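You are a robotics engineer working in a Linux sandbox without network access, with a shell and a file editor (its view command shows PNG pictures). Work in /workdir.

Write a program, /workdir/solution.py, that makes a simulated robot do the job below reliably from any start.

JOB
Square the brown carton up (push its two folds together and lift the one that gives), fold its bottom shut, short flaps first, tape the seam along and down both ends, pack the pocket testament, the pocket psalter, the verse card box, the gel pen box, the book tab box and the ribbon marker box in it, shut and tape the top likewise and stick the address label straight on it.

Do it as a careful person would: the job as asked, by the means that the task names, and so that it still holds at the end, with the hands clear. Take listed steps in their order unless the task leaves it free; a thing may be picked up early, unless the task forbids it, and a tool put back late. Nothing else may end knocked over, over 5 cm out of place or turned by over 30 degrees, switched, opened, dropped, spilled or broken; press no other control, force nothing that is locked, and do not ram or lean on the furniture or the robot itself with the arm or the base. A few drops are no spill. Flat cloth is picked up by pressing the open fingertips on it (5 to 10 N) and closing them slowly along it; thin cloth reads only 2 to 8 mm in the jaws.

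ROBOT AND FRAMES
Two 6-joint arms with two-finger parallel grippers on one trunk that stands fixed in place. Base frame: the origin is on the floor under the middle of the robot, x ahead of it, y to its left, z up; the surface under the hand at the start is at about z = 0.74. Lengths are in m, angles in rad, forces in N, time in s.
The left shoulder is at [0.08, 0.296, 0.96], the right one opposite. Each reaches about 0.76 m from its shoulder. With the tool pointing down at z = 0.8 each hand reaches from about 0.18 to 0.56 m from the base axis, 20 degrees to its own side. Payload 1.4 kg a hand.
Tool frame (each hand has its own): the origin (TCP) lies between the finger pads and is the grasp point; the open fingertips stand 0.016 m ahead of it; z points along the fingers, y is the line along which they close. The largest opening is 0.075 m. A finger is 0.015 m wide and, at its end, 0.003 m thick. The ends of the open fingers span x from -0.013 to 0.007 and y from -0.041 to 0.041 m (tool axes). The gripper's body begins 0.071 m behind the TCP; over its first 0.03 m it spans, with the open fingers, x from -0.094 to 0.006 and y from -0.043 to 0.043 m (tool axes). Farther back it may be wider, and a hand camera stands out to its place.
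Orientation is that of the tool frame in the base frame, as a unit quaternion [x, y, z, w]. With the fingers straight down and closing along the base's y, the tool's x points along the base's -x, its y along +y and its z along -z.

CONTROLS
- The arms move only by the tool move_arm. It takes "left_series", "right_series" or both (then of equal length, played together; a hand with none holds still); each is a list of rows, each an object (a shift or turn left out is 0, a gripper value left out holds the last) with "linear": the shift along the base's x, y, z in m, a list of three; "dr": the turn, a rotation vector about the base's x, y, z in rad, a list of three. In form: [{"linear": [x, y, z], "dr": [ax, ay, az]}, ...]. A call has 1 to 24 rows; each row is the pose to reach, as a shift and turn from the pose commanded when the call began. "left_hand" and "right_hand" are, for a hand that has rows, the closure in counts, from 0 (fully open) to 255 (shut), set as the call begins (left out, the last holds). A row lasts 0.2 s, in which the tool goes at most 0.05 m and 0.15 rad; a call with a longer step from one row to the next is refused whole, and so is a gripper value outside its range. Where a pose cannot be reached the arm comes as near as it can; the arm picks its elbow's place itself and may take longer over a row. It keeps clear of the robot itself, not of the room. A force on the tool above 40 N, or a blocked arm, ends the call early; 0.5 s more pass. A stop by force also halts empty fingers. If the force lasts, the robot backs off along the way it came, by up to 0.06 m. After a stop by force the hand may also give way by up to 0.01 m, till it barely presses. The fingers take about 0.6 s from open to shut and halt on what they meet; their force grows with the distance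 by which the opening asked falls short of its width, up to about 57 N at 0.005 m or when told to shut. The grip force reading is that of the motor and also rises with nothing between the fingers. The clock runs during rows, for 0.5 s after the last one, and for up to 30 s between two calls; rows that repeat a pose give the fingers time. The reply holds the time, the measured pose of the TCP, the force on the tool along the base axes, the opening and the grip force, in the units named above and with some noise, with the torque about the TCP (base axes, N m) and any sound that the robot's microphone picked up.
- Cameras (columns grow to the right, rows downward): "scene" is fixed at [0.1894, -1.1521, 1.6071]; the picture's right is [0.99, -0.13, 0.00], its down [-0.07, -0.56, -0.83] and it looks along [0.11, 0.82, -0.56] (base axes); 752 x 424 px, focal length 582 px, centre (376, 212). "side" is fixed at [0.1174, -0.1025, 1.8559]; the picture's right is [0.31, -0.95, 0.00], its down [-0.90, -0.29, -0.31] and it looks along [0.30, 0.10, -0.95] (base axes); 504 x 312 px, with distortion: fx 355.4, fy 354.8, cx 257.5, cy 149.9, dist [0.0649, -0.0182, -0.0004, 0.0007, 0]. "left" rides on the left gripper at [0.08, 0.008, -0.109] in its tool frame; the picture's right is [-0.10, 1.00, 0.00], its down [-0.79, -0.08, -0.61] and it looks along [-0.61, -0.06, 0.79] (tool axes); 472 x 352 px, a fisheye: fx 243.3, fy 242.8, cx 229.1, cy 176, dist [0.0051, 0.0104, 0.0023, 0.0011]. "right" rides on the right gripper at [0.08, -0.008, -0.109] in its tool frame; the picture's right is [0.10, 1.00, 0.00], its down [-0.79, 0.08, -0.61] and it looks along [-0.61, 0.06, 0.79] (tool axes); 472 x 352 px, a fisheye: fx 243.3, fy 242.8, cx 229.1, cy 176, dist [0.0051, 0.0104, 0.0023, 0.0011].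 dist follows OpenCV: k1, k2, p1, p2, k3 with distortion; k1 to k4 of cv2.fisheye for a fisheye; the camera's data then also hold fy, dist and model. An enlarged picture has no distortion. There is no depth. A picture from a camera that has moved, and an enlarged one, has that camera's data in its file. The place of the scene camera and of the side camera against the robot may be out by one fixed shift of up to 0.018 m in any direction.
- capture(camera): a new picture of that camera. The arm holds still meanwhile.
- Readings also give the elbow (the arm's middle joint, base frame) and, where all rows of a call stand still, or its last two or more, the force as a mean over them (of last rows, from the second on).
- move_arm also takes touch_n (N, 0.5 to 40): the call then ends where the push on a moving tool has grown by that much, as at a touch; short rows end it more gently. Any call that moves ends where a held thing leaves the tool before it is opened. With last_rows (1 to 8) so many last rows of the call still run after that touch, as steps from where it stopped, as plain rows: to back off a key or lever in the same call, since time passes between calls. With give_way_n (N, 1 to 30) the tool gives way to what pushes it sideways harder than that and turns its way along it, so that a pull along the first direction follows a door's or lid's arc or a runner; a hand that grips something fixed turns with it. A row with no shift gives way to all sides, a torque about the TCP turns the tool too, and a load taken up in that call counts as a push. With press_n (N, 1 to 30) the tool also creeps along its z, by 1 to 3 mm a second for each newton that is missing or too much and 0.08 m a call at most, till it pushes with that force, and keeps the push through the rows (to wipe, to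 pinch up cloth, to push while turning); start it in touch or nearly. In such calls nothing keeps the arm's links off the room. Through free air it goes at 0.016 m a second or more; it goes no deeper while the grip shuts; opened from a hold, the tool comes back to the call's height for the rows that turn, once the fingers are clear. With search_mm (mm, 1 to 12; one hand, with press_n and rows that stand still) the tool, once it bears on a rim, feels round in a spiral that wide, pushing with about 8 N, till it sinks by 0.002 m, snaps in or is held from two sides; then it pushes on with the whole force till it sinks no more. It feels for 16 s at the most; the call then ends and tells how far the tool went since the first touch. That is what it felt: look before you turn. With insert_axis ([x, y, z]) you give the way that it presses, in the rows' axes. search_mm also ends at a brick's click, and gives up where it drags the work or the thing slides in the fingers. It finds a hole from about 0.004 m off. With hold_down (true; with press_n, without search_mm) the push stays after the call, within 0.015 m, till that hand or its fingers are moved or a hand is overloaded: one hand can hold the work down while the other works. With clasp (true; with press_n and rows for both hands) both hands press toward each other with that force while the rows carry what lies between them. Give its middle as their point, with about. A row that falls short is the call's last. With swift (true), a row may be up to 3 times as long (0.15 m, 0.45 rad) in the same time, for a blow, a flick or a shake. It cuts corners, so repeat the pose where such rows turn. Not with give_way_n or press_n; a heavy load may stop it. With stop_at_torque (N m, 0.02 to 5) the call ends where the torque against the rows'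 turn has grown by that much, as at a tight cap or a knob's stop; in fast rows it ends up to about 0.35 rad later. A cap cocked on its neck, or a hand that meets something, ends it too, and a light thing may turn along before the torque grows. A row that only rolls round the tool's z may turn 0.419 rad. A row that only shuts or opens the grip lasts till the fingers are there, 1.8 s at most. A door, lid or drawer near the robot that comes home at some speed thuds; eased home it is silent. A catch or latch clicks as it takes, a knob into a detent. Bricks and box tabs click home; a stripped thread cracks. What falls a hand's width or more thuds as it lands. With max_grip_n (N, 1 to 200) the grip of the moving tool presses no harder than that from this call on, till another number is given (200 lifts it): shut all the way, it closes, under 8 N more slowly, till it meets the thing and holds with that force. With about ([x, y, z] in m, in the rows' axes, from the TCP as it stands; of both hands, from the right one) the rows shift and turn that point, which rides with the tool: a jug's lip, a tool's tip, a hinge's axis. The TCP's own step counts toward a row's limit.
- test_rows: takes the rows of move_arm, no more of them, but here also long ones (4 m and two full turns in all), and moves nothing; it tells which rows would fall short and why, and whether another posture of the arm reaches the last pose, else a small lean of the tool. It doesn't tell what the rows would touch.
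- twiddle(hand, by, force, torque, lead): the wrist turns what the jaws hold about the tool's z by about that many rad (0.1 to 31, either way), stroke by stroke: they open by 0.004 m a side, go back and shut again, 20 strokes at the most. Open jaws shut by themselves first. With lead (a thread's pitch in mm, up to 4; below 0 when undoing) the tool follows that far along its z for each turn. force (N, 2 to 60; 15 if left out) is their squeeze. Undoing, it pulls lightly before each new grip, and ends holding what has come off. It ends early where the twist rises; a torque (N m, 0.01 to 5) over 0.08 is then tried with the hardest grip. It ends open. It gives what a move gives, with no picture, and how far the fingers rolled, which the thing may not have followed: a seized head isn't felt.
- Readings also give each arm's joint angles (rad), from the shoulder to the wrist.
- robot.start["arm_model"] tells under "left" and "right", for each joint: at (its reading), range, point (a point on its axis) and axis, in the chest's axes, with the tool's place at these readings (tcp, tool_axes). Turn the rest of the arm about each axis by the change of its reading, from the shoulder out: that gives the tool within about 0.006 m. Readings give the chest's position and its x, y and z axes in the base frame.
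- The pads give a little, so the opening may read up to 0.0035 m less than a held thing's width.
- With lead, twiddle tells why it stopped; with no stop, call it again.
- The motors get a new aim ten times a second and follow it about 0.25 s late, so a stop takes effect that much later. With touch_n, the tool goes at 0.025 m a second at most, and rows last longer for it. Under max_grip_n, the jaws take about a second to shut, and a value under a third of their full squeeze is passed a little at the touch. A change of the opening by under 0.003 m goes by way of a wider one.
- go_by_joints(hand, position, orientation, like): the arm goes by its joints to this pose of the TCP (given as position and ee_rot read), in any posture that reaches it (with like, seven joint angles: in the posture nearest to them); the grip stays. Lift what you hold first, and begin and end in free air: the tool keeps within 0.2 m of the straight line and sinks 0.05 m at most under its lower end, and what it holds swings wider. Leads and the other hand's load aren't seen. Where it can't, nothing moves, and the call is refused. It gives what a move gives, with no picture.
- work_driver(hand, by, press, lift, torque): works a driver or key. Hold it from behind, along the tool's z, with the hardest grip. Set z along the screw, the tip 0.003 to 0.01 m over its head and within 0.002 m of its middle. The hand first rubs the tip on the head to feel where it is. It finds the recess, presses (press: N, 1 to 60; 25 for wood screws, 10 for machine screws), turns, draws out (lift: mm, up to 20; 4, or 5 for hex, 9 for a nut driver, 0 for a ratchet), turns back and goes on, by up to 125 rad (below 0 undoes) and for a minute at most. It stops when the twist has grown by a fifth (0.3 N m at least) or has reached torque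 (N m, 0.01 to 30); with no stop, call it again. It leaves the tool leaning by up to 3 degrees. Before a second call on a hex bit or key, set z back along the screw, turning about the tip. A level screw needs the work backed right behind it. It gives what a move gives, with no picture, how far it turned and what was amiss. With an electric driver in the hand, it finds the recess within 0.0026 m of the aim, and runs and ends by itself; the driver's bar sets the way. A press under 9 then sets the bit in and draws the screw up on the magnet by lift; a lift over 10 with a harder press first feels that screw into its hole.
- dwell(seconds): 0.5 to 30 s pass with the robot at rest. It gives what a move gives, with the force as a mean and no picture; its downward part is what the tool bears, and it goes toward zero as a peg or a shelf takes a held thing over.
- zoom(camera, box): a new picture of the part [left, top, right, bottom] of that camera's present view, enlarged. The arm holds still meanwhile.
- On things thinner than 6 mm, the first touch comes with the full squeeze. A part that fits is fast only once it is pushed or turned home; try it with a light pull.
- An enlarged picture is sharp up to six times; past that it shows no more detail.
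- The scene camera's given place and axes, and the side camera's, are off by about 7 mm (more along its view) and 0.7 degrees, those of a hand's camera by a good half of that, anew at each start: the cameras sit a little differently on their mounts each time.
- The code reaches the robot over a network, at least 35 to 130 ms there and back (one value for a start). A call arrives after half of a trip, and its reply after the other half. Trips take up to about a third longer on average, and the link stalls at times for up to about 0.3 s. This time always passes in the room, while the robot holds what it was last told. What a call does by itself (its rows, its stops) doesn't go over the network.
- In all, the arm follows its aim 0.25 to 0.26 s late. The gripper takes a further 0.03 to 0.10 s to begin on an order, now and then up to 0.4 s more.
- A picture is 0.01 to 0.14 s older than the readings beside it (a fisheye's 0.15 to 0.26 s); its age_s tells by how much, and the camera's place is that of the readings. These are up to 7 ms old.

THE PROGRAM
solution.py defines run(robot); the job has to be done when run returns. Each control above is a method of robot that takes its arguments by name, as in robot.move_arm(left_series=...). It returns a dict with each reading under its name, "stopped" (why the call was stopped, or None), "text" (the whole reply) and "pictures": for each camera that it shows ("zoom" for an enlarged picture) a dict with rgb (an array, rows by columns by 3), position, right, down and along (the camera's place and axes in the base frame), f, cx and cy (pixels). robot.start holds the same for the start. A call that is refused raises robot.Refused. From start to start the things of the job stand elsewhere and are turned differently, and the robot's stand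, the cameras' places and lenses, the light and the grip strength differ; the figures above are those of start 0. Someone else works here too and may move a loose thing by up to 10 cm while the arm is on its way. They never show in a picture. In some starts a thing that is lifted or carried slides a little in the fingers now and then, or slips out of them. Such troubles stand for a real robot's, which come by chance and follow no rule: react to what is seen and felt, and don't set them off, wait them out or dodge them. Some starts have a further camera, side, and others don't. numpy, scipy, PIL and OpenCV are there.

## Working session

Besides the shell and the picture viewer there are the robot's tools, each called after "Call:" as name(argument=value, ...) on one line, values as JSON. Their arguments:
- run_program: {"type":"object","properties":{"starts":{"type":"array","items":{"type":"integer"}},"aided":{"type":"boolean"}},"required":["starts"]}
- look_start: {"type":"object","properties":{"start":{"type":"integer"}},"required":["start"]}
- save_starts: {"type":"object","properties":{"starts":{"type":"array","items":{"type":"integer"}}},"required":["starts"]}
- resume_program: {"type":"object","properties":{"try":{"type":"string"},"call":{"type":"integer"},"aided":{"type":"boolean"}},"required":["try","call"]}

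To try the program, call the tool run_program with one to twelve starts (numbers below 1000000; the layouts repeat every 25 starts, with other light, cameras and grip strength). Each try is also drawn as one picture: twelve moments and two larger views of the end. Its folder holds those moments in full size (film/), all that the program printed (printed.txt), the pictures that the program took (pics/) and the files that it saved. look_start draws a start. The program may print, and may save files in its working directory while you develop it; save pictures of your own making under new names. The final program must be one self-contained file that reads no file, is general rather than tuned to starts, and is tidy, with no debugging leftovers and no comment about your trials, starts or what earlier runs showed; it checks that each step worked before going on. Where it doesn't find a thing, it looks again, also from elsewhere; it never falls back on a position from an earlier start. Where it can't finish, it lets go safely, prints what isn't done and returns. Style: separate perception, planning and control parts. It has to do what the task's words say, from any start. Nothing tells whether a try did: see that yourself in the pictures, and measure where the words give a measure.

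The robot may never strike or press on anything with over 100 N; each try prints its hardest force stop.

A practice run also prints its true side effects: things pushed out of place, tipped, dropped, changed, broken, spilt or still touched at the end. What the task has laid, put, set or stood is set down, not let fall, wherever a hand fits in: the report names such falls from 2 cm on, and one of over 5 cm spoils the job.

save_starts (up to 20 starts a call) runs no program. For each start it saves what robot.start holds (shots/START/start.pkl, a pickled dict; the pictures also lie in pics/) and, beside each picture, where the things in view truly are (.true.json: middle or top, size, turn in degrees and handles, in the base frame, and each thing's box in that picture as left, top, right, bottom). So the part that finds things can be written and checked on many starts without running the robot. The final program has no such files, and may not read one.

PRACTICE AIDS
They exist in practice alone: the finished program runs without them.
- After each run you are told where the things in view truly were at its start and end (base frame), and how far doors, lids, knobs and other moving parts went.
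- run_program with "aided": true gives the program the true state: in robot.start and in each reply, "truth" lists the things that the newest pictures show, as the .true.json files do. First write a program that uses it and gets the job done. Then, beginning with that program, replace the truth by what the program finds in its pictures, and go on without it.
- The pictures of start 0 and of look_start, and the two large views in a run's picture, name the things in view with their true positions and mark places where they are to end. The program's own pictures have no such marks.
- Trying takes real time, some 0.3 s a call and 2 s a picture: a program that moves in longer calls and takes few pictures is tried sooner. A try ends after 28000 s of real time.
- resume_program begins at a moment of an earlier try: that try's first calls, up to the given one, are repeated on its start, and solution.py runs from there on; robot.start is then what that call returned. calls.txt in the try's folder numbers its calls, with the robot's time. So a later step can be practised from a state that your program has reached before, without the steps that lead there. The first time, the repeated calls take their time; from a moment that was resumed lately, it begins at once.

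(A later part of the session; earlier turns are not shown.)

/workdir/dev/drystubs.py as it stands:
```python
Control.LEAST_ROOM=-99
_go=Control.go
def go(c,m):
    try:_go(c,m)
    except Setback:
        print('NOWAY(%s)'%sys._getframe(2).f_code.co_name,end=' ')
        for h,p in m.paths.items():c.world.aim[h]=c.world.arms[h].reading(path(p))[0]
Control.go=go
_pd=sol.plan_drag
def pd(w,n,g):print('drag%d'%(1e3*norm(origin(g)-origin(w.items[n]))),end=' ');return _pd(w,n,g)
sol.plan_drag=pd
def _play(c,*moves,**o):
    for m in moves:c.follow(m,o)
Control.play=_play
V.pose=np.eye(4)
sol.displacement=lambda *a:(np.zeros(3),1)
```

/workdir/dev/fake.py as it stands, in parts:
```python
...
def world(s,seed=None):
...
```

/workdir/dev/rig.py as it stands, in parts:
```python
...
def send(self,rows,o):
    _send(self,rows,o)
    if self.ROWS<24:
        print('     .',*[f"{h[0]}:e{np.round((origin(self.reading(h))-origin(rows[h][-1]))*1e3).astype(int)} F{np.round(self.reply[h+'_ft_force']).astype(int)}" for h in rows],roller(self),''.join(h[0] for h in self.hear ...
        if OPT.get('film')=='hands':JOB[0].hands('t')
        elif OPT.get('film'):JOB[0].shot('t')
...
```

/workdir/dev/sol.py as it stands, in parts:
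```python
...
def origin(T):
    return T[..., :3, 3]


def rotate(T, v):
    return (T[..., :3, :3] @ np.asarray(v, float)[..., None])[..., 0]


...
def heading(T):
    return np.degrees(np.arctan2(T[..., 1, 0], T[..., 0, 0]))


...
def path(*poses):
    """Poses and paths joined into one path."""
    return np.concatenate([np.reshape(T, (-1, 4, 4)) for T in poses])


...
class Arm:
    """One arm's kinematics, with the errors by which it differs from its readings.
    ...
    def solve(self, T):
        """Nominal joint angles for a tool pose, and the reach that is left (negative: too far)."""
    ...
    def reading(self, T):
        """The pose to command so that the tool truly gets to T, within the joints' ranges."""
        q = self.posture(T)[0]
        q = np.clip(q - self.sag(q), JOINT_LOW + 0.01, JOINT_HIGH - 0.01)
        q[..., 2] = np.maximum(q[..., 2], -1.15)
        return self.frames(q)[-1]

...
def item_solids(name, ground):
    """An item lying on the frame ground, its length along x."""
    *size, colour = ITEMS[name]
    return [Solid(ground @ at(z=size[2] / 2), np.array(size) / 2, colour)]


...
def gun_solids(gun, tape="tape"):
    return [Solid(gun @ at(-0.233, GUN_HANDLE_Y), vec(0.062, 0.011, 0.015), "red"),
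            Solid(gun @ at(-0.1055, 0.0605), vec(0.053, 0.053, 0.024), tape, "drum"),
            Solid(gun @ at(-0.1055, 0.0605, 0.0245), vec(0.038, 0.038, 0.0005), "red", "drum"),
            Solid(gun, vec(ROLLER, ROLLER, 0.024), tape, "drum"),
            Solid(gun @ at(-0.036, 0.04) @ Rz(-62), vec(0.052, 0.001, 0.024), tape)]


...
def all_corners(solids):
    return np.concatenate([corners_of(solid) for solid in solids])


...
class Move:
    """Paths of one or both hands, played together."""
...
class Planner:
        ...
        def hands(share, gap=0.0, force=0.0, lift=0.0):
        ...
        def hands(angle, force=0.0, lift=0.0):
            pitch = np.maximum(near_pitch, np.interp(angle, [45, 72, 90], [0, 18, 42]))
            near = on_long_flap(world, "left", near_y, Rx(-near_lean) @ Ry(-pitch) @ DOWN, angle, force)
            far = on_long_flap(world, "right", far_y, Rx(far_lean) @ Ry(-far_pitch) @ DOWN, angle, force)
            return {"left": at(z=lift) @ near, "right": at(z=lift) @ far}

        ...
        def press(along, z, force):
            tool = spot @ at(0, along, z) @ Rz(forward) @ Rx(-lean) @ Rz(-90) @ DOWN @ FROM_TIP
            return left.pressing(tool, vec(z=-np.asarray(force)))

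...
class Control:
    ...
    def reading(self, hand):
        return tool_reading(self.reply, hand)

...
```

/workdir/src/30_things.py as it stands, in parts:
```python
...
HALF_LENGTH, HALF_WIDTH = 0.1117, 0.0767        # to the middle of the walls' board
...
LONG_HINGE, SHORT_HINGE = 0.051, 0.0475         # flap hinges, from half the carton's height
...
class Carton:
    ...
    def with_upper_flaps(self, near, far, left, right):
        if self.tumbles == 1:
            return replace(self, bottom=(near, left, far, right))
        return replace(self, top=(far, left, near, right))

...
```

```bash
cd /workdir; cut -c1-200 runs/071_start203/log.txt | sed -n 5,20p; tools/v 6 330 'v@(01|04|08|09|10|11)*' 203 071 || ls runs/071_start203; cat tools/v
```

```text
  #131 carry.clasp l:e[ 6  7 -5] F[-5 19  6] r:e[11 -9 -5] F[  1 -13   3]  | carton[0.327, -0.093, 0.742] y-87.0 t0
     . l:e[ 10   9 -12] F[ 2 13 -8] r:e[12 -8 -8] F[  2 -10  -5]   carton[0.327, -0.092, 0.762] y-88.0 t1
     . l:e[ 10  11 -17] F[-4 11 -6] r:e[10 -8 -7] F[  2 -10  -4]   carton[0.324, -0.091, 0.781] y-89.0 t5 lw=87
     . l:e[ 10  12 -19] F[ 2 11 -5] r:e[ 9 -7 -6] F[  4 -12  -3]   carton[0.318, -0.088, 0.796] y-89.0 t12 lw=86
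     . l:e[  7  12 -19] F[-4 14  0] r:e[10 -8 -7] F[  3 -14  -4]   carton[0.312, -0.086, 0.811] y-88.0 t19 lw=86
     . l:e[  6  13 -21] F[-3 10 -3] r:e[ 9 -8 -8] F[ -1 -10   0]   carton[0.308, -0.084, 0.826] y-88.0 t27 lw=86
     . l:e[  4  13 -19] F[-8 13 -2] r:e[ 9 -9 -9] F[ -3 -11   0]   carton[0.303, -0.082, 0.84] y-88.0 t34 lw=87
     . l:e[  3  13 -19] F[-8 13 -2] r:e[  8 -10 -10] F[ -3 -10   1]   carton[0.299, -0.081, 0.853] y-87.0 t41 lw=87
     . l:e[  1  13 -18] F[-10  12  -2] r:e[  6 -10 -12] F[ -5 -10   0]   carton[0.295, -0.079, 0.864] y-87.0 t48 lw=87
     . l:e[  0  13 -17] F[-7 11 -1] r:e[  6 -11 -13] F[ -4 -10  -1]   carton[0.293, -0.077, 0.874] y-87.0 t56 lw=87
     . l:e[ -6  10 -14] F[-9 10 -2] r:e[  7 -10 -11] F[-3 -7  0]   carton[0.28, -0.074, 0.877] y-79.0 t63 lw=78
     . l:e[-2  2 -3] F[-6  1  0] r:e[ 0 -3 -5] F[-6  1  1]   carton[0.324, -0.051, 0.85] y-65.0 t55 lw=61
     . l:e[-1  0  1] F[-10   0   1] r:e[ 0 -1 -1] F[-7  1  1]   carton[0.325, -0.045, 0.849] y-62.0 t60 lw=58
     . l:e[-1  0  2] F[-7  0  1] r:e[-1  0  0] F[-8  2  0]   carton[0.327, -0.043, 0.85] y-62.0 t62 lw=56
     . l:e[-1  0  1] F[-6  1  2] r:e[ 0 -1  1] F[-6  1  1]   carton[0.327, -0.042, 0.851] y-62.0 t62 lw=56
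  #173 carry.turn l:e[-1  0  1] F[-6  1  2] r:e[0 0 1] F[-6  1  1]  | carton[0.327, -0.042, 0.851] y-62.0 t62 lw=56
calls.txt
film
film.png
log.txt
pics
printed.txt
see_0129_stayed.pkl
see_0184_find_carton.pkl
snap02.pkl
solution.py
v01_t.png
v02_t.png
v03_t.png
v04_t.png
v05_t.png
v06_t.png
v07_t.png
v08_t.png
v09_t.png
v10_t.png
v11_t.png
v12_t.png
v13_t.png
v14_t.png
v15_setback185.png
#!/bin/bash
# v cols width [glob] [start] [run]: montage of the pictures saved by a run
d=$(ls -d /workdir/runs/${5:-*}_start${4:-*} | sort -V | tail -1)
python3 /workdir/tools/mont.py a $1 $2 $(eval ls $d/${3:-v*}.png)tools/v: eval: line 4: syntax error near unexpected token `('
tools/v: eval: line 4: `ls /workdir/runs/071_start203/v@(01|04|08|09|10|11)*.png'
Traceback (most recent call last):
  File "/workdir/tools/mont.py", line 18, in <module>
    cv2.imwrite('/workdir/view/'+out+'.png',np.vstack(rows))
                                            ~~~~~~~~~^^^^^^
ValueError: need at least one array to concatenate
```

```bash
cd /workdir && tools/v 4 472 'v{01,05,09,10}*' 203 071
```

```text
(no output)
```

View /workdir/view/a.png

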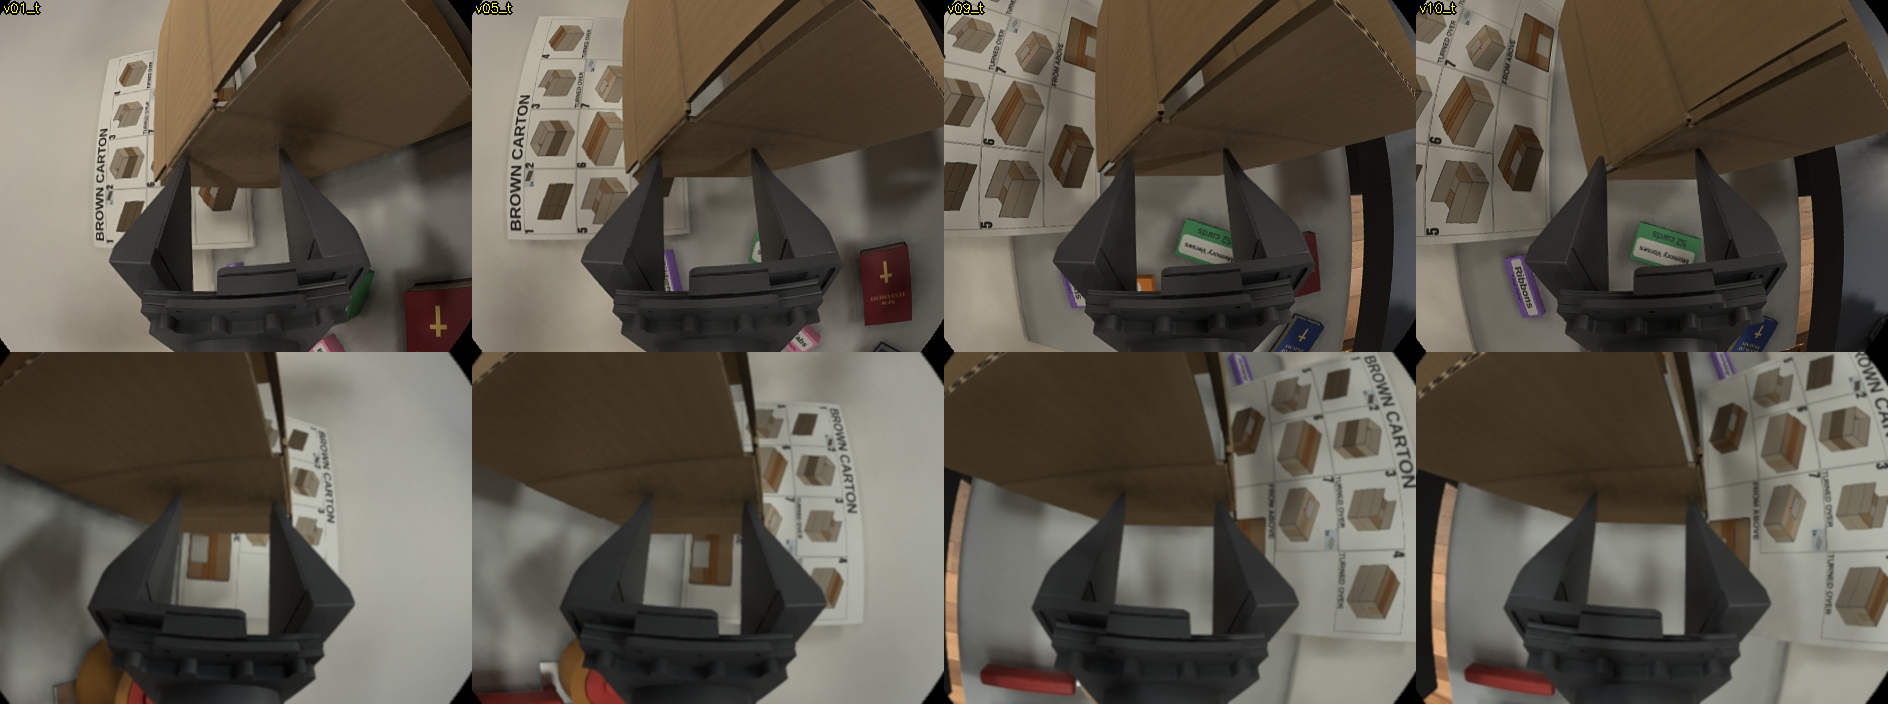

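```bash
cd /workdir
tools/ed <<'E'
sub('52',"""    def build(x, y, yaw, height, left_dip, right_dip, left_cone, right_cone, cone_gain):
""","""    def build(x, y, yaw, margin, spread, left_dip, right_dip, left_cone, right_cone, cone_gain):
        height = top_edge - margin - spread / 2 * cos(min(left_dip, right_dip))
""")
sub('52',"""    work = dict(ignore=("carton",))

    def build(x, y, yaw, margin""","""    top_edge = SHORT_HINGE if carton.tumbles % 2 else HALF_WIDTH
    work = dict(ignore=("carton",))

    def build(x, y, yaw, margin""")
sub('52',"opening=dict.fromkeys(HANDS, 0.057)),","opening=dict.fromkeys(HANDS, spread)),")
sub('52',"""rotate(body, vec(y=-s * force)))""","""rotate(body, vec(y=-s * np.asarray(force))))""")
sub('52',"""Move(hands(0, force=CLASP), 0.006, 2, **work)""","""Move(hands([0, 0], force=[0, CLASP]), 0.006, 2, **work)""")
sub('52',"""    standing = carton.tumbles % 2
""","")
sub('52',"""height=(0.005, -0.01, 0.012) if standing else (0.025, 0.005, 0.04),""","""margin=(0.028, 0.022, 0.03), spread=(0.055, 0.04, 0.057),""")
E
sed -n 1,75p src/30_things.py; grep -h "plan carry" runs/06[56]*/log.txt | cut -c1-150
cat >> dev/drystubs.py <<'E'
if os.environ.get('ONLY')=='carry':
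    def _f(s):s.world.carton=s.world.carton.with_upper_flaps(90,90,90,90)
    Job.fold=Job.tape=_f;_st=Job.steps;Job.steps=lambda s:_st(s)[:6]
    _pc=sol.plan_carry
    def pc(w,tumbles):p=_pc(w,tumbles);print('[%.2f m%.0f s%.0f]'%(p.room,p.values['margin']*1e3,p.values['spread']*1e3),end=' ');return p
    sol.plan_carry=pc
E
ONLY=carry tools/dryall 3 17 13 15 1 11 4 18
```

```text
# ======================================================================================
# Models: the things of the job
# ======================================================================================

# A convex part of a thing; its form is "box", "drum" (round about z) or "sheet" (thin in z).
Solid = namedtuple("Solid", "pose half colour form", defaults=(None, "box"))

UNIT_BOX = np.array([(x, y, z) for z in (-1, 1) for x in (-1, 1) for y in (-1, 1)], float)
UNIT_DRUM = np.array([(cos(a), sin(a), z) for z in (-1, 1) for a in range(0, 360, 12)])


def corners_of(solid):
    return place(solid.pose, solid.half * (UNIT_DRUM if solid.form == "drum" else UNIT_BOX))


def moved(T, solids):
    return [solid._replace(pose=T @ solid.pose) for solid in solids]


BOARD = 0.0033
HALF_LENGTH, HALF_WIDTH = 0.1117, 0.0767        # to the middle of the walls' board
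END_WALL = HALF_LENGTH + BOARD / 2
LONG_HINGE, SHORT_HINGE = 0.051, 0.0475         # flap hinges, from half the carton's height
FLAP = 0.075
FLAT = 2.3                                      # the wall angle of the carton as it comes

# Length, width, height and colour of what is to be packed.
ITEMS = {"pocket testament": (0.088, 0.056, 0.024, "maroon"),
         "pocket psalter": (0.084, 0.054, 0.018, "blue"),
         "verse card box": (0.088, 0.052, 0.024, "green"),
         "gel pen box": (0.145, 0.044, 0.022, "orange"),
         "book tab box": (0.070, 0.040, 0.020, "pink"),
         "ribbon marker box": (0.100, 0.036, 0.020, "purple")}


@dataclass(frozen=True)
class Carton:
    """The carton's state.

    ground: the frame on the table under the middle of its lowest wall or end, y along its length.
    tumbles: quarter turns about y from lying with its bottom toward the robot.
    wall: the angle of the short walls, 90 when squared.
    bottom, top: the angles of the flaps on the front, left, back and right walls, 90 when shut.
    """

    ground: np.ndarray
    tumbles: int = 0
    wall: float = FLAT
    bottom: tuple = (0, 0, 0, 0)
    top: tuple = (0, 0, 0, 0)

    @property
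    def middle(self):
        """The level frame in the middle of the squared carton."""
        lying = HALF_WIDTH + BOARD / 2
        heights = (lying, LONG_HINGE + FLAP, lying, LONG_HINGE + BOARD / 2 + 0.0005)
        return self.ground @ at(z=heights[self.tumbles])

    @property
    def mouth(self):
        """The level frame on the middle of the upper end's seam."""
        return self.middle @ at(z=LONG_HINGE + BOARD / 2)

    @property
    def upper_flaps(self):
        """The angles of the near, far, left and right flaps of the end that is up."""
        front, left, back, right = self.bottom if self.tumbles == 1 else self.top
        return (front, back, left, right) if self.tumbles == 1 else (back, front, left, right)

    def with_upper_flaps(self, near, far, left, right):
        if self.tumbles == 1:
            return replace(self, bottom=(near, left, far, right))
        return replace(self, top=(far, left, near, right))

    def solids(self):
 plan carry 0.43 7.5s x=0.385 y=-0.0671 yaw=0.268 height=0.042 left_dip=31.1 right_dip=21.2 left_cone=39.6 right_cone=38.1 cone_gain=4.64 turn:l.joint
 plan carry 0.97 0.6s x=0.381 y=-0.00881 yaw=3.55 height=0.0283 left_dip=28.6 right_dip=26 left_cone=35 right_cone=41.1 cone_gain=3.98 
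 plan carry 0.98 0.8s x=0.391 y=0.00671 yaw=11.6 height=0.00603 left_dip=40.9 right_dip=11.7 left_cone=30.2 right_cone=37.1 cone_gain=9.37 
 plan carry 0.65 7.3s x=0.416 y=-0.0091 yaw=4.54 height=0.02 left_dip=42.5 right_dip=19.5 left_cone=37.3 right_cone=50 cone_gain=16.9 free:r.free[0]=0
 plan carry 0.80 7.6s x=0.37 y=0.0229 yaw=4.82 height=0.0249 left_dip=28.4 right_dip=35.4 left_cone=34.3 right_cone=34.8 cone_gain=-1.9 free:r.joint[1
 plan carry 0.96 1.9s x=0.399 y=0.0248 yaw=7.42 height=0.00196 left_dip=35.2 right_dip=15.1 left_cone=25.4 right_cone=40.7 cone_gain=13.1 
 plan carry 0.70 7.1s x=0.417 y=0.021 yaw=6.84 height=0.0356 left_dip=27.9 right_dip=19.8 left_cone=31.3 right_cone=50 cone_gain=20 land:r.free[0]=0.7
 plan carry 0.34 7.7s x=0.387 y=-0.0674 yaw=0.256 height=0.03 left_dip=33.3 right_dip=21.4 left_cone=42.5 right_cone=40.5 cone_gain=3.08 turn:l.joint[
 plan carry 1.00 2.1s x=0.387 y=-0.0674 yaw=1.37 height=0.0232 left_dip=37.3 right_dip=14.6 left_cone=42.5 right_cone=32.3 cone_gain=-2.02 
 plan carry 0.90 9.5s x=0.382 y=-0.0674 yaw=0.723 height=0.0235 left_dip=35.6 right_dip=22.8 left_cone=39.6 right_cone=30 cone_gain=6.07 
 plan carry 0.02 7.5s x=0.37 y=-0.0674 yaw=0.256 height=0.0178 left_dip=45 right_dip=30.7 left_cone=35.8 right_cone=46.6 cone_gain=-5 hover:r.free[0]=
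 plan carry -0.26 7.2s x=0.378 y=-0.0674 yaw=0.256 height=0.0165 left_dip=43.3 right_dip=26.8 left_cone=36.8 right_cone=50 cone_gain=-5 hover:r.free[0
 plan carry 0.86 7.6s x=0.376 y=-0.0451 yaw=1 height=0.0174 left_dip=32.1 right_dip=31.7 left_cone=33.7 right_cone=30 cone_gain=3.15 free:r.joint[1]=0
 plan carry 0.95 2.5s x=0.385 y=-0.042 yaw=1 height=0.0294 left_dip=39.1 right_dip=19.7 left_cone=37.6 right_cone=35.8 cone_gain=0.0378 
 plan carry 1.02 0.5s x=0.386 y=-0.00817 yaw=3.41 height=0.0229 left_dip=33.9 right_dip=25.3 left_cone=41.8 right_cone=38.5 cone_gain=3.58 
 plan carry 0.55 9.3s x=0.388 y=-0.00888 yaw=6.5 height=0.00849 left_dip=51.8 right_dip=13.5 left_cone=26.3 right_cone=34.5 cone_gain=-1.52 hover:r.fr
 plan carry 1.20 0.8s x=0.405 y=0.00199 yaw=12.7 height=0.00382 left_dip=36.4 right_dip=17 left_cone=29.5 right_cone=35.2 cone_gain=19.6 
 plan carry 0.81 7.5s x=0.415 y=-0.00849 yaw=3.92 height=0.0241 left_dip=39.8 right_dip=17.6 left_cone=42.5 right_cone=50 cone_gain=14.8 near:r.free[0
 plan carry 0.78 7.3s x=0.419 y=-0.00598 yaw=4.88 height=0.0284 left_dip=33.2 right_dip=21 left_cone=34.7 right_cone=50 cone_gain=20 near:r.free[0]=0.
 plan carry 0.97 2.9s x=0.389 y=-0.0505 yaw=2.05 height=0.0283 left_dip=36.7 right_dip=16.2 left_cone=40.3 right_cone=35.4 cone_gain=4.55 
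 plan carry 0.67 7.8s x=0.385 y=-0.0503 yaw=3.97 height=0.00846 left_dip=41.5 right_dip=15.9 left_cone=31.5 right_cone=37.1 cone_gain=5.34 hover:r.fre
1 [0.411 0.121] [0.82 m26 s47] [0.95 m27 s55] carry2.free:r.free=-0.36(finger/gun) [-0.36 m22 s43] 
3 [ 0.32  -0.058] [0.72 m28 s52] [0.86 m27 s53] [0.30 m24 s46] 
4 [0.387 0.07 ] [0.86 m27 s53] [0.98 m24 s52] carry2.land:r.free=-0.49(body/gun) [-0.49 m22 s48] 
11 [0.487 0.12 ] [0.99 m23 s57] [1.17 m25 s57] [0.19 m27 s51] 
13 [0.395 0.111] raise0.brace:l.free=-0.14(finger/box) [0.85 m25 s43] [0.89 m28 s50] carry2.free:r.free=-0.21(finger/gun) [-0.21 m22 s47] 
15 [0.37  0.144] [0.82 m27 s53] [0.57 m26 s46] carry2.free:r.free=-0.08(body/gun) [-0.08 m22 s41] 
17 [0.334 0.1  ] [0.74 m25 s51] [0.68 m25 s49] carry2.land:r.free=-0.12(finger/gun) [-0.13 m22 s45] 
18 [ 0.41 -0.04] [0.88 m28 s55] [1.01 m28 s54] [0.71 m29 s57] 
```

```bash
cd /workdir && tools/ed <<'E'
sub('52',"def build(x, y, yaw, margin, spread,","def build(x, y, yaw, margin, nearer, spread,")
sub('52',"body @ at(0, s * (END_WALL + np.asarray(gap)), height)","body @ at(-nearer, s * (END_WALL + np.asarray(gap)), height)")
sub('52',"margin=(0.028, 0.022, 0.03), spread","margin=(0.028, 0.023, 0.03), nearer=(0.015 * (carton.tumbles == 2), -0.005, 0.026),\n        spread")
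E
ONLY=carry tools/dryall 3 17 13 15 1 11 4 18
```

```text
1 [0.411 0.121] [0.93 m28 s55] [0.97 m28 s51] [0.36 m23 s42] 
3 [ 0.32  -0.058] [0.77 m27 s50] [0.98 m28 s53] [0.79 m26 s51] 
4 [0.387 0.07 ] [0.91 m27 s54] [0.98 m27 s57] carry2.land:r.free=-0.46(body/gun) [-0.46 m23 s46] 
11 [0.487 0.12 ] [1.01 m28 s53] [0.95 m28 s53] [0.84 m28 s50] 
13 [0.395 0.111] raise0.brace:l.free=-0.14(finger/box) [0.84 m26 s42] [0.97 m26 s56] carry2.free:r.free=-0.18(finger/gun) [-0.18 m24 s48] 
15 [0.37  0.144] [0.96 m29 s57] [0.97 m28 s51] [0.68 m23 s40] 
17 [0.334 0.1  ] [0.80 m27 s50] [0.97 m28 s53] [0.72 m26 s40] 
18 [ 0.41 -0.04] [0.85 m28 s55] [1.00 m28 s53] [0.97 m28 s55] 
```

```bash
cd /workdir && sed -n 75,180p src/30_things.py; cat > /tmp/c.py <<'E'
import sys;sys.path.insert(0,'/workdir/dev')
from sol import *;import fake
for s in range(25):
    W=fake.world(s,s);C=all_corners(gun_solids(W.gun));g=origin(W.carton.ground)
    I=np.concatenate([all_corners(item_solids(n,p)) for n,p in W.items.items()]);I=I[abs(I[:,0]-.41)<.14]
    print(s,g[:2].round(3),round(heading(W.carton.ground)),'gun',origin(W.gun)[:2].round(3),round(heading(W.gun)),'ymax',C[C[:,1].argmax(),:2].round(3),'items ymin',I[:,1].min().round(3))
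E
tools/py /tmp/c.py
```

```text
    def solids(self):
        body = self.middle @ Ry(90 * self.tumbles)
        rise = 2 * HALF_WIDTH * vec(0, -cos(self.wall), sin(self.wall))
        rise[2] += BOARD * max(0.0, cos(self.wall)) ** 8
        right, left = vec(0, -HALF_LENGTH, -HALF_WIDTH), vec(0, HALF_LENGTH, -HALF_WIDTH)
        corners = [right, left, left + rise, right + rise, right]
        parts = []
        for i in range(4):
            run = corners[i + 1] - corners[i]
            slope = np.degrees(np.arctan2(run[2], run[1]))
            wall = body @ shift(corners[i] + run / 2) @ Rx(slope)
            hinge, half = (LONG_HINGE, SHORT_HINGE)[i % 2], norm(run) / 2 - BOARD / 2
            parts.append(Solid(wall, vec(hinge, half, BOARD / 2), "card", "sheet"))
            for end, angle in ((-1, self.bottom[i]), (1, self.top[i])):
                flap = wall @ at(end * hinge) @ Ry(-end * angle) @ at(end * FLAP / 2)
                parts.append(Solid(flap, vec(FLAP / 2, half - 0.003, BOARD / 2), "card", "sheet"))
        return parts


def item_solids(name, ground):
    """An item lying on the frame ground, its length along x."""
    *size, colour = ITEMS[name]
    return [Solid(ground @ at(z=size[2] / 2), np.array(size) / 2, colour)]


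# The gun's frame lies in the middle of its roller: x from the handle toward the roller, z along
# the roller (up as it lies on the table). It lays tape while it travels toward its -y.
ROLLER = 0.012
GUN_HALF_WIDTH = 0.029
GUN_HANDLE_Y = 0.0335
GUN_HANDLE_THICKNESS = 0.022
GUN_WEIGHT, GUN_BALANCE = 4.5, (-0.125, 0.05, 0)
GRIP_ALONG = -0.245                 # where the handle is held


def gun_grip(pitch, along=0.0, across=0.0):
    """The tool in the gun's frame; at pitch 0 it points down on the lying gun."""
    return at(GRIP_ALONG + along, GUN_HANDLE_Y, across) @ Ry(-pitch) @ DOWN


def gun_solids(gun, tape="tape"):
    return [Solid(gun @ at(-0.233, GUN_HANDLE_Y), vec(0.062, 0.011, 0.015), "red"),
            Solid(gun @ at(-0.1055, 0.0605), vec(0.053, 0.053, 0.024), tape, "drum"),
            Solid(gun @ at(-0.1055, 0.0605, 0.0245), vec(0.038, 0.038, 0.0005), "red", "drum"),
            Solid(gun, vec(ROLLER, ROLLER, 0.024), tape, "drum"),
            Solid(gun @ at(-0.036, 0.04) @ Rz(-62), vec(0.052, 0.001, 0.024), tape)]


LABEL_HEIGHT = 0.075                # of the feeder's top over the table


def label_solids(label):
    """The label, its length along x."""
    return [Solid(label, vec(0.05, 0.031, 0.0002), "white", "sheet")]


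def feeder_solids(label):
    return [Solid(label @ at(0.034, 0, -LABEL_HEIGHT / 2), vec(0.054, 0.047, LABEL_HEIGHT / 2), "slate")]


STAND = [Solid(at(0.0, 0, 0.829), vec(0.152, 0.455, 0.042)), Solid(at(-0.07, 0, 1.3), vec(0.04, 0.04, 0.45))]


def fixed_solids(flat):
    """The table, and a slanted keep-out zone behind the flat carton, where the sheet leans."""
    x, y, _ = origin(flat.ground @ at(y=-HALF_WIDTH))
    return [Solid(at(0.6, 0, TABLE - 0.1), vec(1.0, 1.5, 0.1)),
            Solid(on_table(x + 0.165, y) @ Ry(25) @ at(0.1, 0, 0.15), vec(0.1, 0.17, 0.15))]


@dataclass
class World:
    """All that the program believes about the robot and the table."""

    arms: dict = field(default_factory=lambda: {hand: Arm(hand) for hand in HANDS})
    aim: dict = field(default_factory=dict)         # hand -> commanded pose, as the robot reads
    opening: dict = field(default_factory=lambda: dict.fromkeys(HANDS, FULL_OPENING))
    load: dict = field(default_factory=dict)        # hand -> held solids, in the tool frame
    fixed: list = field(default_factory=list)
    items: dict = field(default_factory=dict)       # name -> ground frame, while on the table
    packed: dict = field(default_factory=dict)      # name -> ground frame, in that of the carton
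    carton: Carton = None
    zone: tuple = None                              # least and greatest x, then y, for the carton
    gun: np.ndarray = None                          # while it lies on the table
    gun_home: np.ndarray = None
    hold: np.ndarray = None                         # the arguments of gun_grip, while it is held
    feeder: np.ndarray = None                       # the label's frame on its feeder

    def tool(self, hand):
        return self.arms[hand].true(self.aim[hand])

    def hold_gun(self, hold):
        self.gun, self.hold = None, np.array(hold, float)
        self.load["right"] = gun_solids(inverse(gun_grip(*hold)))

    def obstacles(self):
        groups = {name: item_solids(name, ground) for name, ground in self.items.items()}
        groups["table"], groups["fixed"] = self.fixed[:1], self.fixed[1:]
        groups["packed"] = [solid for name, berth in self.packed.items()
                            for solid in item_solids(name, self.carton.ground @ berth)]
        for name, state, solids in (("carton", self.carton, Carton.solids),
                                    ("gun", self.gun, gun_solids),
                                    ("feeder", self.feeder, feeder_solids)):
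            if state is not None:
                groups[name] = solids(state)
        return groups
0 [0.335 0.068] 1 gun [ 0.529 -0.295] 4 ymax [ 0.422 -0.189] items ymin 0.186
1 [0.411 0.121] -10 gun [ 0.58  -0.244] 6 ymax [ 0.469 -0.142] items ymin 0.272
2 [0.424 0.054] 9 gun [ 0.624 -0.329] 1 ymax [ 0.523 -0.218] items ymin 0.2
3 [ 0.32  -0.058] 3 gun [ 0.488 -0.433] 1 ymax [ 0.385 -0.322] items ymin 0.091
4 [0.387 0.07 ] 0 gun [ 0.56  -0.326] 3 ymax [ 0.455 -0.219] items ymin 0.222
5 [ 0.386 -0.017] 17 gun [ 0.608 -0.367] -1 ymax [ 0.499 -0.252] items ymin 0.173
6 [0.382 0.036] 4 gun [ 0.536 -0.363] 5 ymax [ 0.427 -0.259] items ymin 0.186
7 [0.483 0.02 ] 1 gun [ 0.575 -0.379] -1 ymax [ 0.465 -0.264] items ymin 0.156
8 [0.386 0.007] -11 gun [ 0.486 -0.408] 0 ymax [ 0.375 -0.295] items ymin 0.141
9 [ 0.437 -0.03 ] 0 gun [ 0.629 -0.421] 6 ymax [ 0.519 -0.318] items ymin 0.125
10 [ 0.387 -0.009] -10 gun [ 0.572 -0.378] 1 ymax [ 0.47  -0.266] items ymin 0.14
11 [0.487 0.12 ] 0 gun [ 0.674 -0.279] 5 ymax [ 0.565 -0.175] items ymin 0.281
12 [0.389 0.088] 13 gun [ 0.569 -0.288] 3 ymax [ 0.463 -0.181] items ymin 0.222
13 [0.395 0.111] -4 gun [ 0.556 -0.231] 11 ymax [ 0.436 -0.14 ] items ymin 0.241
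14 [0.349 0.066] 1 gun [ 0.5  -0.33] 0 ymax [ 0.4   -0.217] items ymin 0.212
15 [0.37  0.144] -13 gun [ 0.558 -0.259] 0 ymax [ 0.457 -0.147] items ymin 0.253
16 [ 0.485 -0.019] 16 gun [ 0.614 -0.408] -4 ymax [ 0.51  -0.288] items ymin 0.117
17 [0.334 0.1  ] -24 gun [ 0.525 -0.239] 12 ymax [ 0.415 -0.149] items ymin 0.277
18 [ 0.41 -0.04] 17 gun [ 0.656 -0.399] 5 ymax [ 0.547 -0.295] items ymin 0.105
19 [0.435 0.059] 13 gun [ 0.63  -0.332] 1 ymax [ 0.527 -0.221] items ymin 0.205
20 [ 0.391 -0.035] 7 gun [ 0.604 -0.399] 4 ymax [ 0.496 -0.294] items ymin 0.117
21 [0.411 0.115] 5 gun [ 0.565 -0.287] -3 ymax [ 0.461 -0.168] items ymin 0.252
22 [ 0.498 -0.058] 0 gun [ 0.699 -0.423] 2 ymax [ 0.595 -0.314] items ymin 0.108
23 [ 0.387 -0.08 ] 0 gun [ 0.552 -0.47 ] 7 ymax [ 0.44  -0.369] items ymin 0.055
24 [0.352 0.022] -1 gun [ 0.464 -0.384] -4 ymax [ 0.361 -0.264] items ymin 0.167
```

```bash
cd /workdir && tools/ed <<'E'
sub('45',"y - 0.125, y - 0.01)","min(y - 0.1, 0.02), y - 0.01)")
E
ONLY=carry tools/dryall 13 1 4 0 21 12; tools/sol "src='066_start203',step=2,upto=5,tries=2,shots=('tack.roll 3','strip.set','strip.press','strip.roll 3','strip_end.down')"
```

```text
0 [0.335 0.068] [0.81 m27 s52] [0.97 m27 s51] [0.51 m25 s40] 
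1 [0.411 0.121] [0.93 m28 s55] [0.96 m26 s51] carry2.free:r.free=-0.31(finger/gun) [-0.31 m29 s43] 
4 [0.387 0.07 ] [0.99 m26 s53] [0.99 m28 s57] carry2.free:r.free=-0.38(body/gun) [-0.38 m24 s40] 
12 [0.389 0.088] crack0.lower:r.free=-0.22(finger/gun) [0.96 m27 s53] [0.97 m27 s57] [0.11 m25 s42] 
13 [0.395 0.111] raise0.brace:l.free=-0.14(finger/box) [0.84 m26 s42] [0.95 m28 s50] [0.71 m23 s41] 
21 [0.411 0.115] [0.87 m28 s53] [0.98 m27 s51] carry2.free:r.free=-0.46(body/gun) [-0.46 m23 s41] 
```

Call:
resume_program(try="066_start203", call=122, aided=true)

```text
start 203: the program ran to its end; ended at 353 s after 29 calls; force stops 0; side effects: none; picture: runs/072_start203/film.png
truly, at the start (base frame, m): brown carton middle [0.32, -0.058, 0.742], turned -87.0 degrees; pocket testament middle [0.248, 0.171, 0.752], turned 7.0 degrees; brown carton inside top [0.276, -0.06, 0.818], turned -87.0 degrees; pocket psalter middle [0.243, 0.303, 0.749], turned -29.0 degrees; verse card box middle [0.373, 0.131, 0.752], turned -111.0 degrees; gel pen box middle [0.478, 0.249, 0.751], turned -177.0 degrees; book tab box middle [0.366, 0.241, 0.75], turned 45.0 degrees; ribbon marker box middle [0.595, 0.188, 0.75], turned 12.0 degrees; address label middle [0.255, -0.53, 0.815], turned -88.0 degrees; brown carton left wall middle [0.318, -0.023, 0.748], turned to 2.0 degrees (shut 90.0, open 0.0); brown carton back wall middle [0.329, -0.207, 0.751], turned to 178.0 degrees (shut 90.0, open 0.0); brown carton front bottom flap middle [0.232, -0.063, 0.742], turned to 0.0 degrees (shut 90.0, open 0.0); brown carton left bottom flap middle [0.233, -0.028, 0.748], turned to 0.0 degrees (shut 90.0, open 0.0); brown carton front top flap middle [0.409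, -0.052, 0.742], turned to 0.0 degrees (shut 90.0, open 0.0); brown carton left top flap middle [0.403, -0.018, 0.748], turned to 0.0 degrees (shut 90.0, open 0.0); brown carton back bottom flap middle [0.24, -0.212, 0.751], turned to 0.0 degrees (shut 90.0, open 0.0)
truly, at the end (base frame, m): brown carton middle [0.304, -0.075, 0.866], turned -59.0 degrees; pocket testament middle [0.248, 0.171, 0.752], turned 7.0 degrees; brown carton inside top [0.37, -0.035, 0.911], turned -59.0 degrees; pocket psalter middle [0.243, 0.303, 0.749], turned -29.0 degrees; verse card box middle [0.373, 0.131, 0.752], turned -111.0 degrees; gel pen box middle [0.478, 0.249, 0.751], turned -177.0 degrees; book tab box middle [0.366, 0.241, 0.75], turned 45.0 degrees; ribbon marker box middle [0.595, 0.188, 0.75], turned 12.0 degrees; address label middle [0.255, -0.53, 0.815], turned -88.0 degrees; brown carton left bottom flap middle [0.323, 0.029, 0.951], turned to 0.2 degrees (shut 90.0, open 0.0); brown carton front bottom flap middle [0.304, -0.075, 0.955], turned to 0.1 degrees (shut 90.0, open 0.0); brown carton right bottom flap middle [0.437, -0.163, 0.951], turned to 0.6 degrees (shut 90.0, open 0.0); brown carton left wall middle [0.323, 0.029, 0.866], turned to 64.2 degrees (shut 90.0, open 0.0); brown carton back bottom flap middle [0.456, -0.059, 0.955], turned to 0.0 degrees (shut 90.0, open 0.0); brown carton right wall middle [0.437, -0.163, 0.866], turned to 64.2 degrees (shut 90.0, open 0.0); brown carton back wall middle [0.456, -0.059, 0.866], turned to 115.8 degrees (shut 90.0, open 0.0)
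truly, parts that move: brown carton left wall turns from 90 (shut) to 0 (open) degrees: 2 at the start, 2 to 90.5 on the way, 64.2 at the end; brown carton back wall turns from 90 (shut) to 0 (open) degrees: 178 at the start, 89.5 to 178 on the way, 115.8 at the end; brown carton front bottom flap turns from 90 (shut) to 0 (open) degrees: 0 at the start, 0 to 0.1 on the way, 0.1 at the end; brown carton left bottom flap turns from 90 (shut) to 0 (open) degrees: 0 at the start, 0 to 0.2 on the way, 0.2 at the end; brown carton front top flap turns from 90 (shut) to 0 (open) degrees: 0 at the start, 0 to 0.1 on the way, 0.1 at the end; brown carton left top flap turns from 90 (shut) to 0 (open) degrees: 0 at the start, 0 to 1.2 on the way, 1.2 at the end; brown carton back bottom flap turns from 90 (shut) to 0 (open) degrees: 0 at the start, 0 to 0 on the way, 0 at the end; brown carton right bottom flap turns from 90 (shut) to 0 (open) degrees: -0 at the start, -0 to 0.6 on the way, 0.6 at the end
```

```bash
cd /workdir; sed 's/carton\[[^]]*\]//' runs/072_start203/log.txt | grep -v "flaps\.\|carry\.[ncf]\|_gun\." | cut -c1-150
```

```text
== step 2 call 122 265s cpu 0 stand it bottom up
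 plan carry 0.49 7.2s x=0.385 y=-0.0674 yaw=0.256 margin=0.0267 nearer=-0.005 spread=0.0521 left_dip=30.8 right_dip=24.5 left_cone=41.8 right_cone=42.
  *130 stayed True q 0.51@4 0s
  #134 carry.turn l:e[0 0 1] F[-5  1  0] r:e[0 0 1] F[-6  0  2]  |  y-56.0 t90 lw=58
  #135 carry.land l:e[ 0 -1  3] F[-1  0  3] r:e[0 1 2] F[0 0 2]  |  y-57.0 t90 lw=58
  *145 find_carton 374,-41,28 t1 w69 18/-3/-1/-5 true -3,-6,-3 t1 w64 0/0/0/1 q 0.71 0.17 1s
== step 3 call 145 331s cpu 9 fold the bottom
 plan carry -0.96 7.9s x=0.382 y=-0.0677 yaw=3.62 margin=0.023 nearer=-0.005 spread=0.04 left_dip=30 right_dip=29.3 left_cone=41.8 right_cone=40.3 con
fold the bottom: there is no room for the hands
 plan carry -0.96 7.9s x=0.382 y=-0.0677 yaw=3.62 margin=0.023 nearer=-0.005 spread=0.04 left_dip=30 right_dip=29.3 left_cone=41.8 right_cone=40.3 con
fold the bottom: there is no room for the hands
FAIL gave up
```

```bash
cd /workdir && tools/ed <<'E'
sub('dev/rig.py',"""F{np.round(self.reply[h+'_ft_force']).astype(int)}" for h in rows]""","""F{np.round(self.reply[h+'_ft_force']).astype(int)}"+(f" q{np.degrees(self.reply[h+'_joint angles']).round().astype(int) if 0 else np.degrees(Arm(h).solve(self.reading(h))[0]).round().astype(int)} dq{np.degrees(Arm(h).solve(self.reading(h))[0]-Arm(h).solve(rows[h][-1])[0])[3:].round().astype(int)}" if OPT.get('joints') else '') for h in rows]""")
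E
tools/sol "src='066_start203',step=2,upto=2,tries=1,trace={'carry.turn':3},film='hands',joints=1"
```

```text
(no output)
```

Call:
resume_program(try="066_start203", call=122, aided=true)

```text
start 203: the program ran to its end; ended at 337 s after 48 calls; force stops 0; side effects: none; picture: runs/073_start203/film.png
truly, at the start (base frame, m): brown carton middle [0.32, -0.058, 0.742], turned -87.0 degrees; pocket testament middle [0.248, 0.171, 0.752], turned 7.0 degrees; brown carton inside top [0.276, -0.06, 0.818], turned -87.0 degrees; pocket psalter middle [0.243, 0.303, 0.749], turned -29.0 degrees; verse card box middle [0.373, 0.131, 0.752], turned -111.0 degrees; gel pen box middle [0.478, 0.249, 0.751], turned -177.0 degrees; book tab box middle [0.366, 0.241, 0.75], turned 45.0 degrees; ribbon marker box middle [0.595, 0.188, 0.75], turned 12.0 degrees; address label middle [0.255, -0.53, 0.815], turned -88.0 degrees; brown carton left wall middle [0.318, -0.023, 0.748], turned to 2.0 degrees (shut 90.0, open 0.0); brown carton back wall middle [0.329, -0.207, 0.751], turned to 178.0 degrees (shut 90.0, open 0.0); brown carton front bottom flap middle [0.232, -0.063, 0.742], turned to 0.0 degrees (shut 90.0, open 0.0); brown carton left bottom flap middle [0.233, -0.028, 0.748], turned to 0.0 degrees (shut 90.0, open 0.0); brown carton front top flap middle [0.409, -0.052, 0.742], turned to 0.0 degrees (shut 90.0, open 0.0); brown carton left top flap middle [0.403, -0.018, 0.748], turned to 0.0 degrees (shut 90.0, open 0.0); brown carton back bottom flap middle [0.24, -0.212, 0.751], turned to 0.0 degrees (shut 90.0, open 0.0)
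truly, at the end (base frame, m): brown carton middle [0.299, -0.079, 0.866], turned -58.0 degrees; pocket testament middle [0.248, 0.171, 0.752], turned 7.0 degrees; brown carton inside top [0.365, -0.039, 0.911], turned -58.0 degrees; pocket psalter middle [0.243, 0.303, 0.749], turned -29.0 degrees; verse card box middle [0.373, 0.131, 0.752], turned -111.0 degrees; gel pen box middle [0.478, 0.249, 0.751], turned -177.0 degrees; book tab box middle [0.366, 0.241, 0.75], turned 45.0 degrees; ribbon marker box middle [0.595, 0.188, 0.75], turned 12.0 degrees; address label middle [0.255, -0.53, 0.815], turned -88.0 degrees; brown carton left bottom flap middle [0.317, 0.026, 0.951], turned to 0.1 degrees (shut 90.0, open 0.0); brown carton front bottom flap middle [0.299, -0.079, 0.955], turned to 0.1 degrees (shut 90.0, open 0.0); brown carton right bottom flap middle [0.433, -0.164, 0.951], turned to 1.2 degrees (shut 90.0, open 0.0); brown carton left wall middle [0.317, 0.027, 0.866], turned to 65.3 degrees (shut 90.0, open 0.0); brown carton back bottom flap middle [0.451, -0.059, 0.955], turned to 0.0 degrees (shut 90.0, open 0.0); brown carton right wall middle [0.433, -0.164, 0.866], turned to 65.3 degrees (shut 90.0, open 0.0); brown carton left top flap middle [0.317, 0.026, 0.782], turned to 1.2 degrees (shut 90.0, open 0.0)
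truly, parts that move: brown carton left wall turns from 90 (shut) to 0 (open) degrees: 2 at the start, 2 to 90.5 on the way, 65.3 at the end; brown carton back wall turns from 90 (shut) to 0 (open) degrees: 178 at the start, 89.5 to 178 on the way, 114.7 at the end; brown carton front bottom flap turns from 90 (shut) to 0 (open) degrees: 0 at the start, 0 to 0.1 on the way, 0.1 at the end; brown carton left bottom flap turns from 90 (shut) to 0 (open) degrees: 0 at the start, 0 to 0.1 on the way, 0.1 at the end; brown carton front top flap turns from 90 (shut) to 0 (open) degrees: 0 at the start, 0 to 0.3 on the way, 0.3 at the end; brown carton left top flap turns from 90 (shut) to 0 (open) degrees: 0 at the start, 0 to 1.2 on the way, 1.2 at the end; brown carton back bottom flap turns from 90 (shut) to 0 (open) degrees: 0 at the start, 0 to 0 on the way, 0 at the end; brown carton right bottom flap turns from 90 (shut) to 0 (open) degrees: -0 at the start, -0 to 1.2 on the way, 1.2 at the end
```

```bash
cd /workdir; sed 's/  */ /g' runs/073_start203/log.txt | cut -c1-220 | sed -n 2,16p; tools/v 4 472 'v{01,05,06,07}*' 203 073
```

```text
 plan carry 0.49 7.5s x=0.385 y=-0.0674 yaw=0.256 margin=0.0267 nearer=-0.005 spread=0.0521 left_dip=30.8 right_dip=24.5 left_cone=41.8 right_cone=42.8 cone_gain=3.52 turn:l.joint[3]=0.49[ -19 10 35 17 43 -115]
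 *130 stayed True q 0.51@4 0s
 #131 carry.near l:e[-2 1 -1] F[0 0 4] r:e[0 0 1] F[ 0 -2 4] | carton[0.323, -0.099, 0.742] y-88.0 t0
 #132 carry.clasp l:e[10 10 -9] F[-4 15 6] r:e[ 13 -10 -6] F[ 2 -11 -2] | carton[0.327, -0.093, 0.742] y-87.0 t0
 . l:e[ 10 11 -15] F[ 2 13 -6] q[ -29 22 71 -67 20 -107] dq[ 2 -5 0] r:e[14 -9 -8] F[ 2 -8 -5] q[-21 15 73 -45 -67 66] dq[-2 5 1] carton[0.325, -0.092, 0.777] y-88.0 t2
 . l:e[ 9 13 -21] F[-4 12 -8] q[ -26 10 65 -39 24 -110] dq[ 3 -6 1] r:e[11 -9 -8] F[ 1 -11 -4] q[-19 4 66 -16 -62 66] dq[-4 4 1] carton[0.315, -0.088, 0.797] y-88.0 t12 lw=86
 . l:e[ -3 10 -21] F[-3 9 -6] q[ -24 5 56 -15 31 -111] dq[ 4 -3 2] r:e[10 -7 -4] F[ 3 -10 -2] q[-16 1 55 6 -59 67] dq[-3 2 1] carton[0.298, -0.083, 0.809] y-82.0 t25 lw=75
 . l:e[ -6 9 -19] F[-2 11 -2] q[ -21 6 46 4 35 -113] dq[ 4 -3 2] r:e[ 9 -7 -4] F[-1 -7 1] q[-13 3 46 23 -55 70] dq[-3 2 1] carton[0.289, -0.08, 0.833] y-80.0 t35 lw=74
 . l:e[-1 3 -4] F[-5 1 -2] q[ -19 10 35 17 42 -114] dq[ 1 -1 1] r:e[ 1 -1 -2] F[-6 1 -1] q[-11 8 35 39 -53 72] dq[-1 1 0] carton[0.313, -0.065, 0.863] y-64.0 t43 lw=59
 . l:e[ 0 1 -2] F[-6 0 0] q[ -18 16 24 32 46 -114] dq[ 0 -1 0] r:e[0 0 0] F[-6 2 -1] q[ -9 15 26 51 -52 74] dq[0 0 0] carton[0.281, -0.069, 0.864] y-57.0 t75 lw=59
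 . l:e[ 0 1 -1] F[-1 -1 0] q[ -16 24 14 46 49 -113] dq[ 0 -1 0] r:e[0 0 1] F[-5 2 0] q[ -7 23 17 62 -50 76] dq[-1 0 0] carton[0.287, -0.067, 0.864] y-58.0 t79 lw=59
 . l:e[ 0 0 -1] F[-6 0 0] q[ -15 34 3 61 52 -112] dq[ 0 -1 0] r:e[1 0 1] F[-5 1 0] q[ -6 31 7 72 -48 79] dq[0 0 0] carton[0.294, -0.072, 0.866] y-56.0 t84 lw=59
 . l:e[0 0 0] F[-8 1 0] q[ -13 44 -9 76 54 -108] dq[0 0 0] r:e[1 0 1] F[-5 2 1] q[ -5 41 -2 81 -47 81] dq[0 0 0] carton[0.3, -0.072, 0.867] y-55.0 t90 lw=58
 #159 carry.turn l:e[0 0 0] F[-8 1 0] r:e[1 0 1] F[-5 2 1] | carton[0.3, -0.072, 0.866] y-55.0 t90 lw=58
 #160 carry.land l:e[ 0 -1 4] F[0 0 3] r:e[1 0 3] F[-1 0 3] | carton[0.299, -0.069, 0.866] y-57.0 t90 lw=58
```

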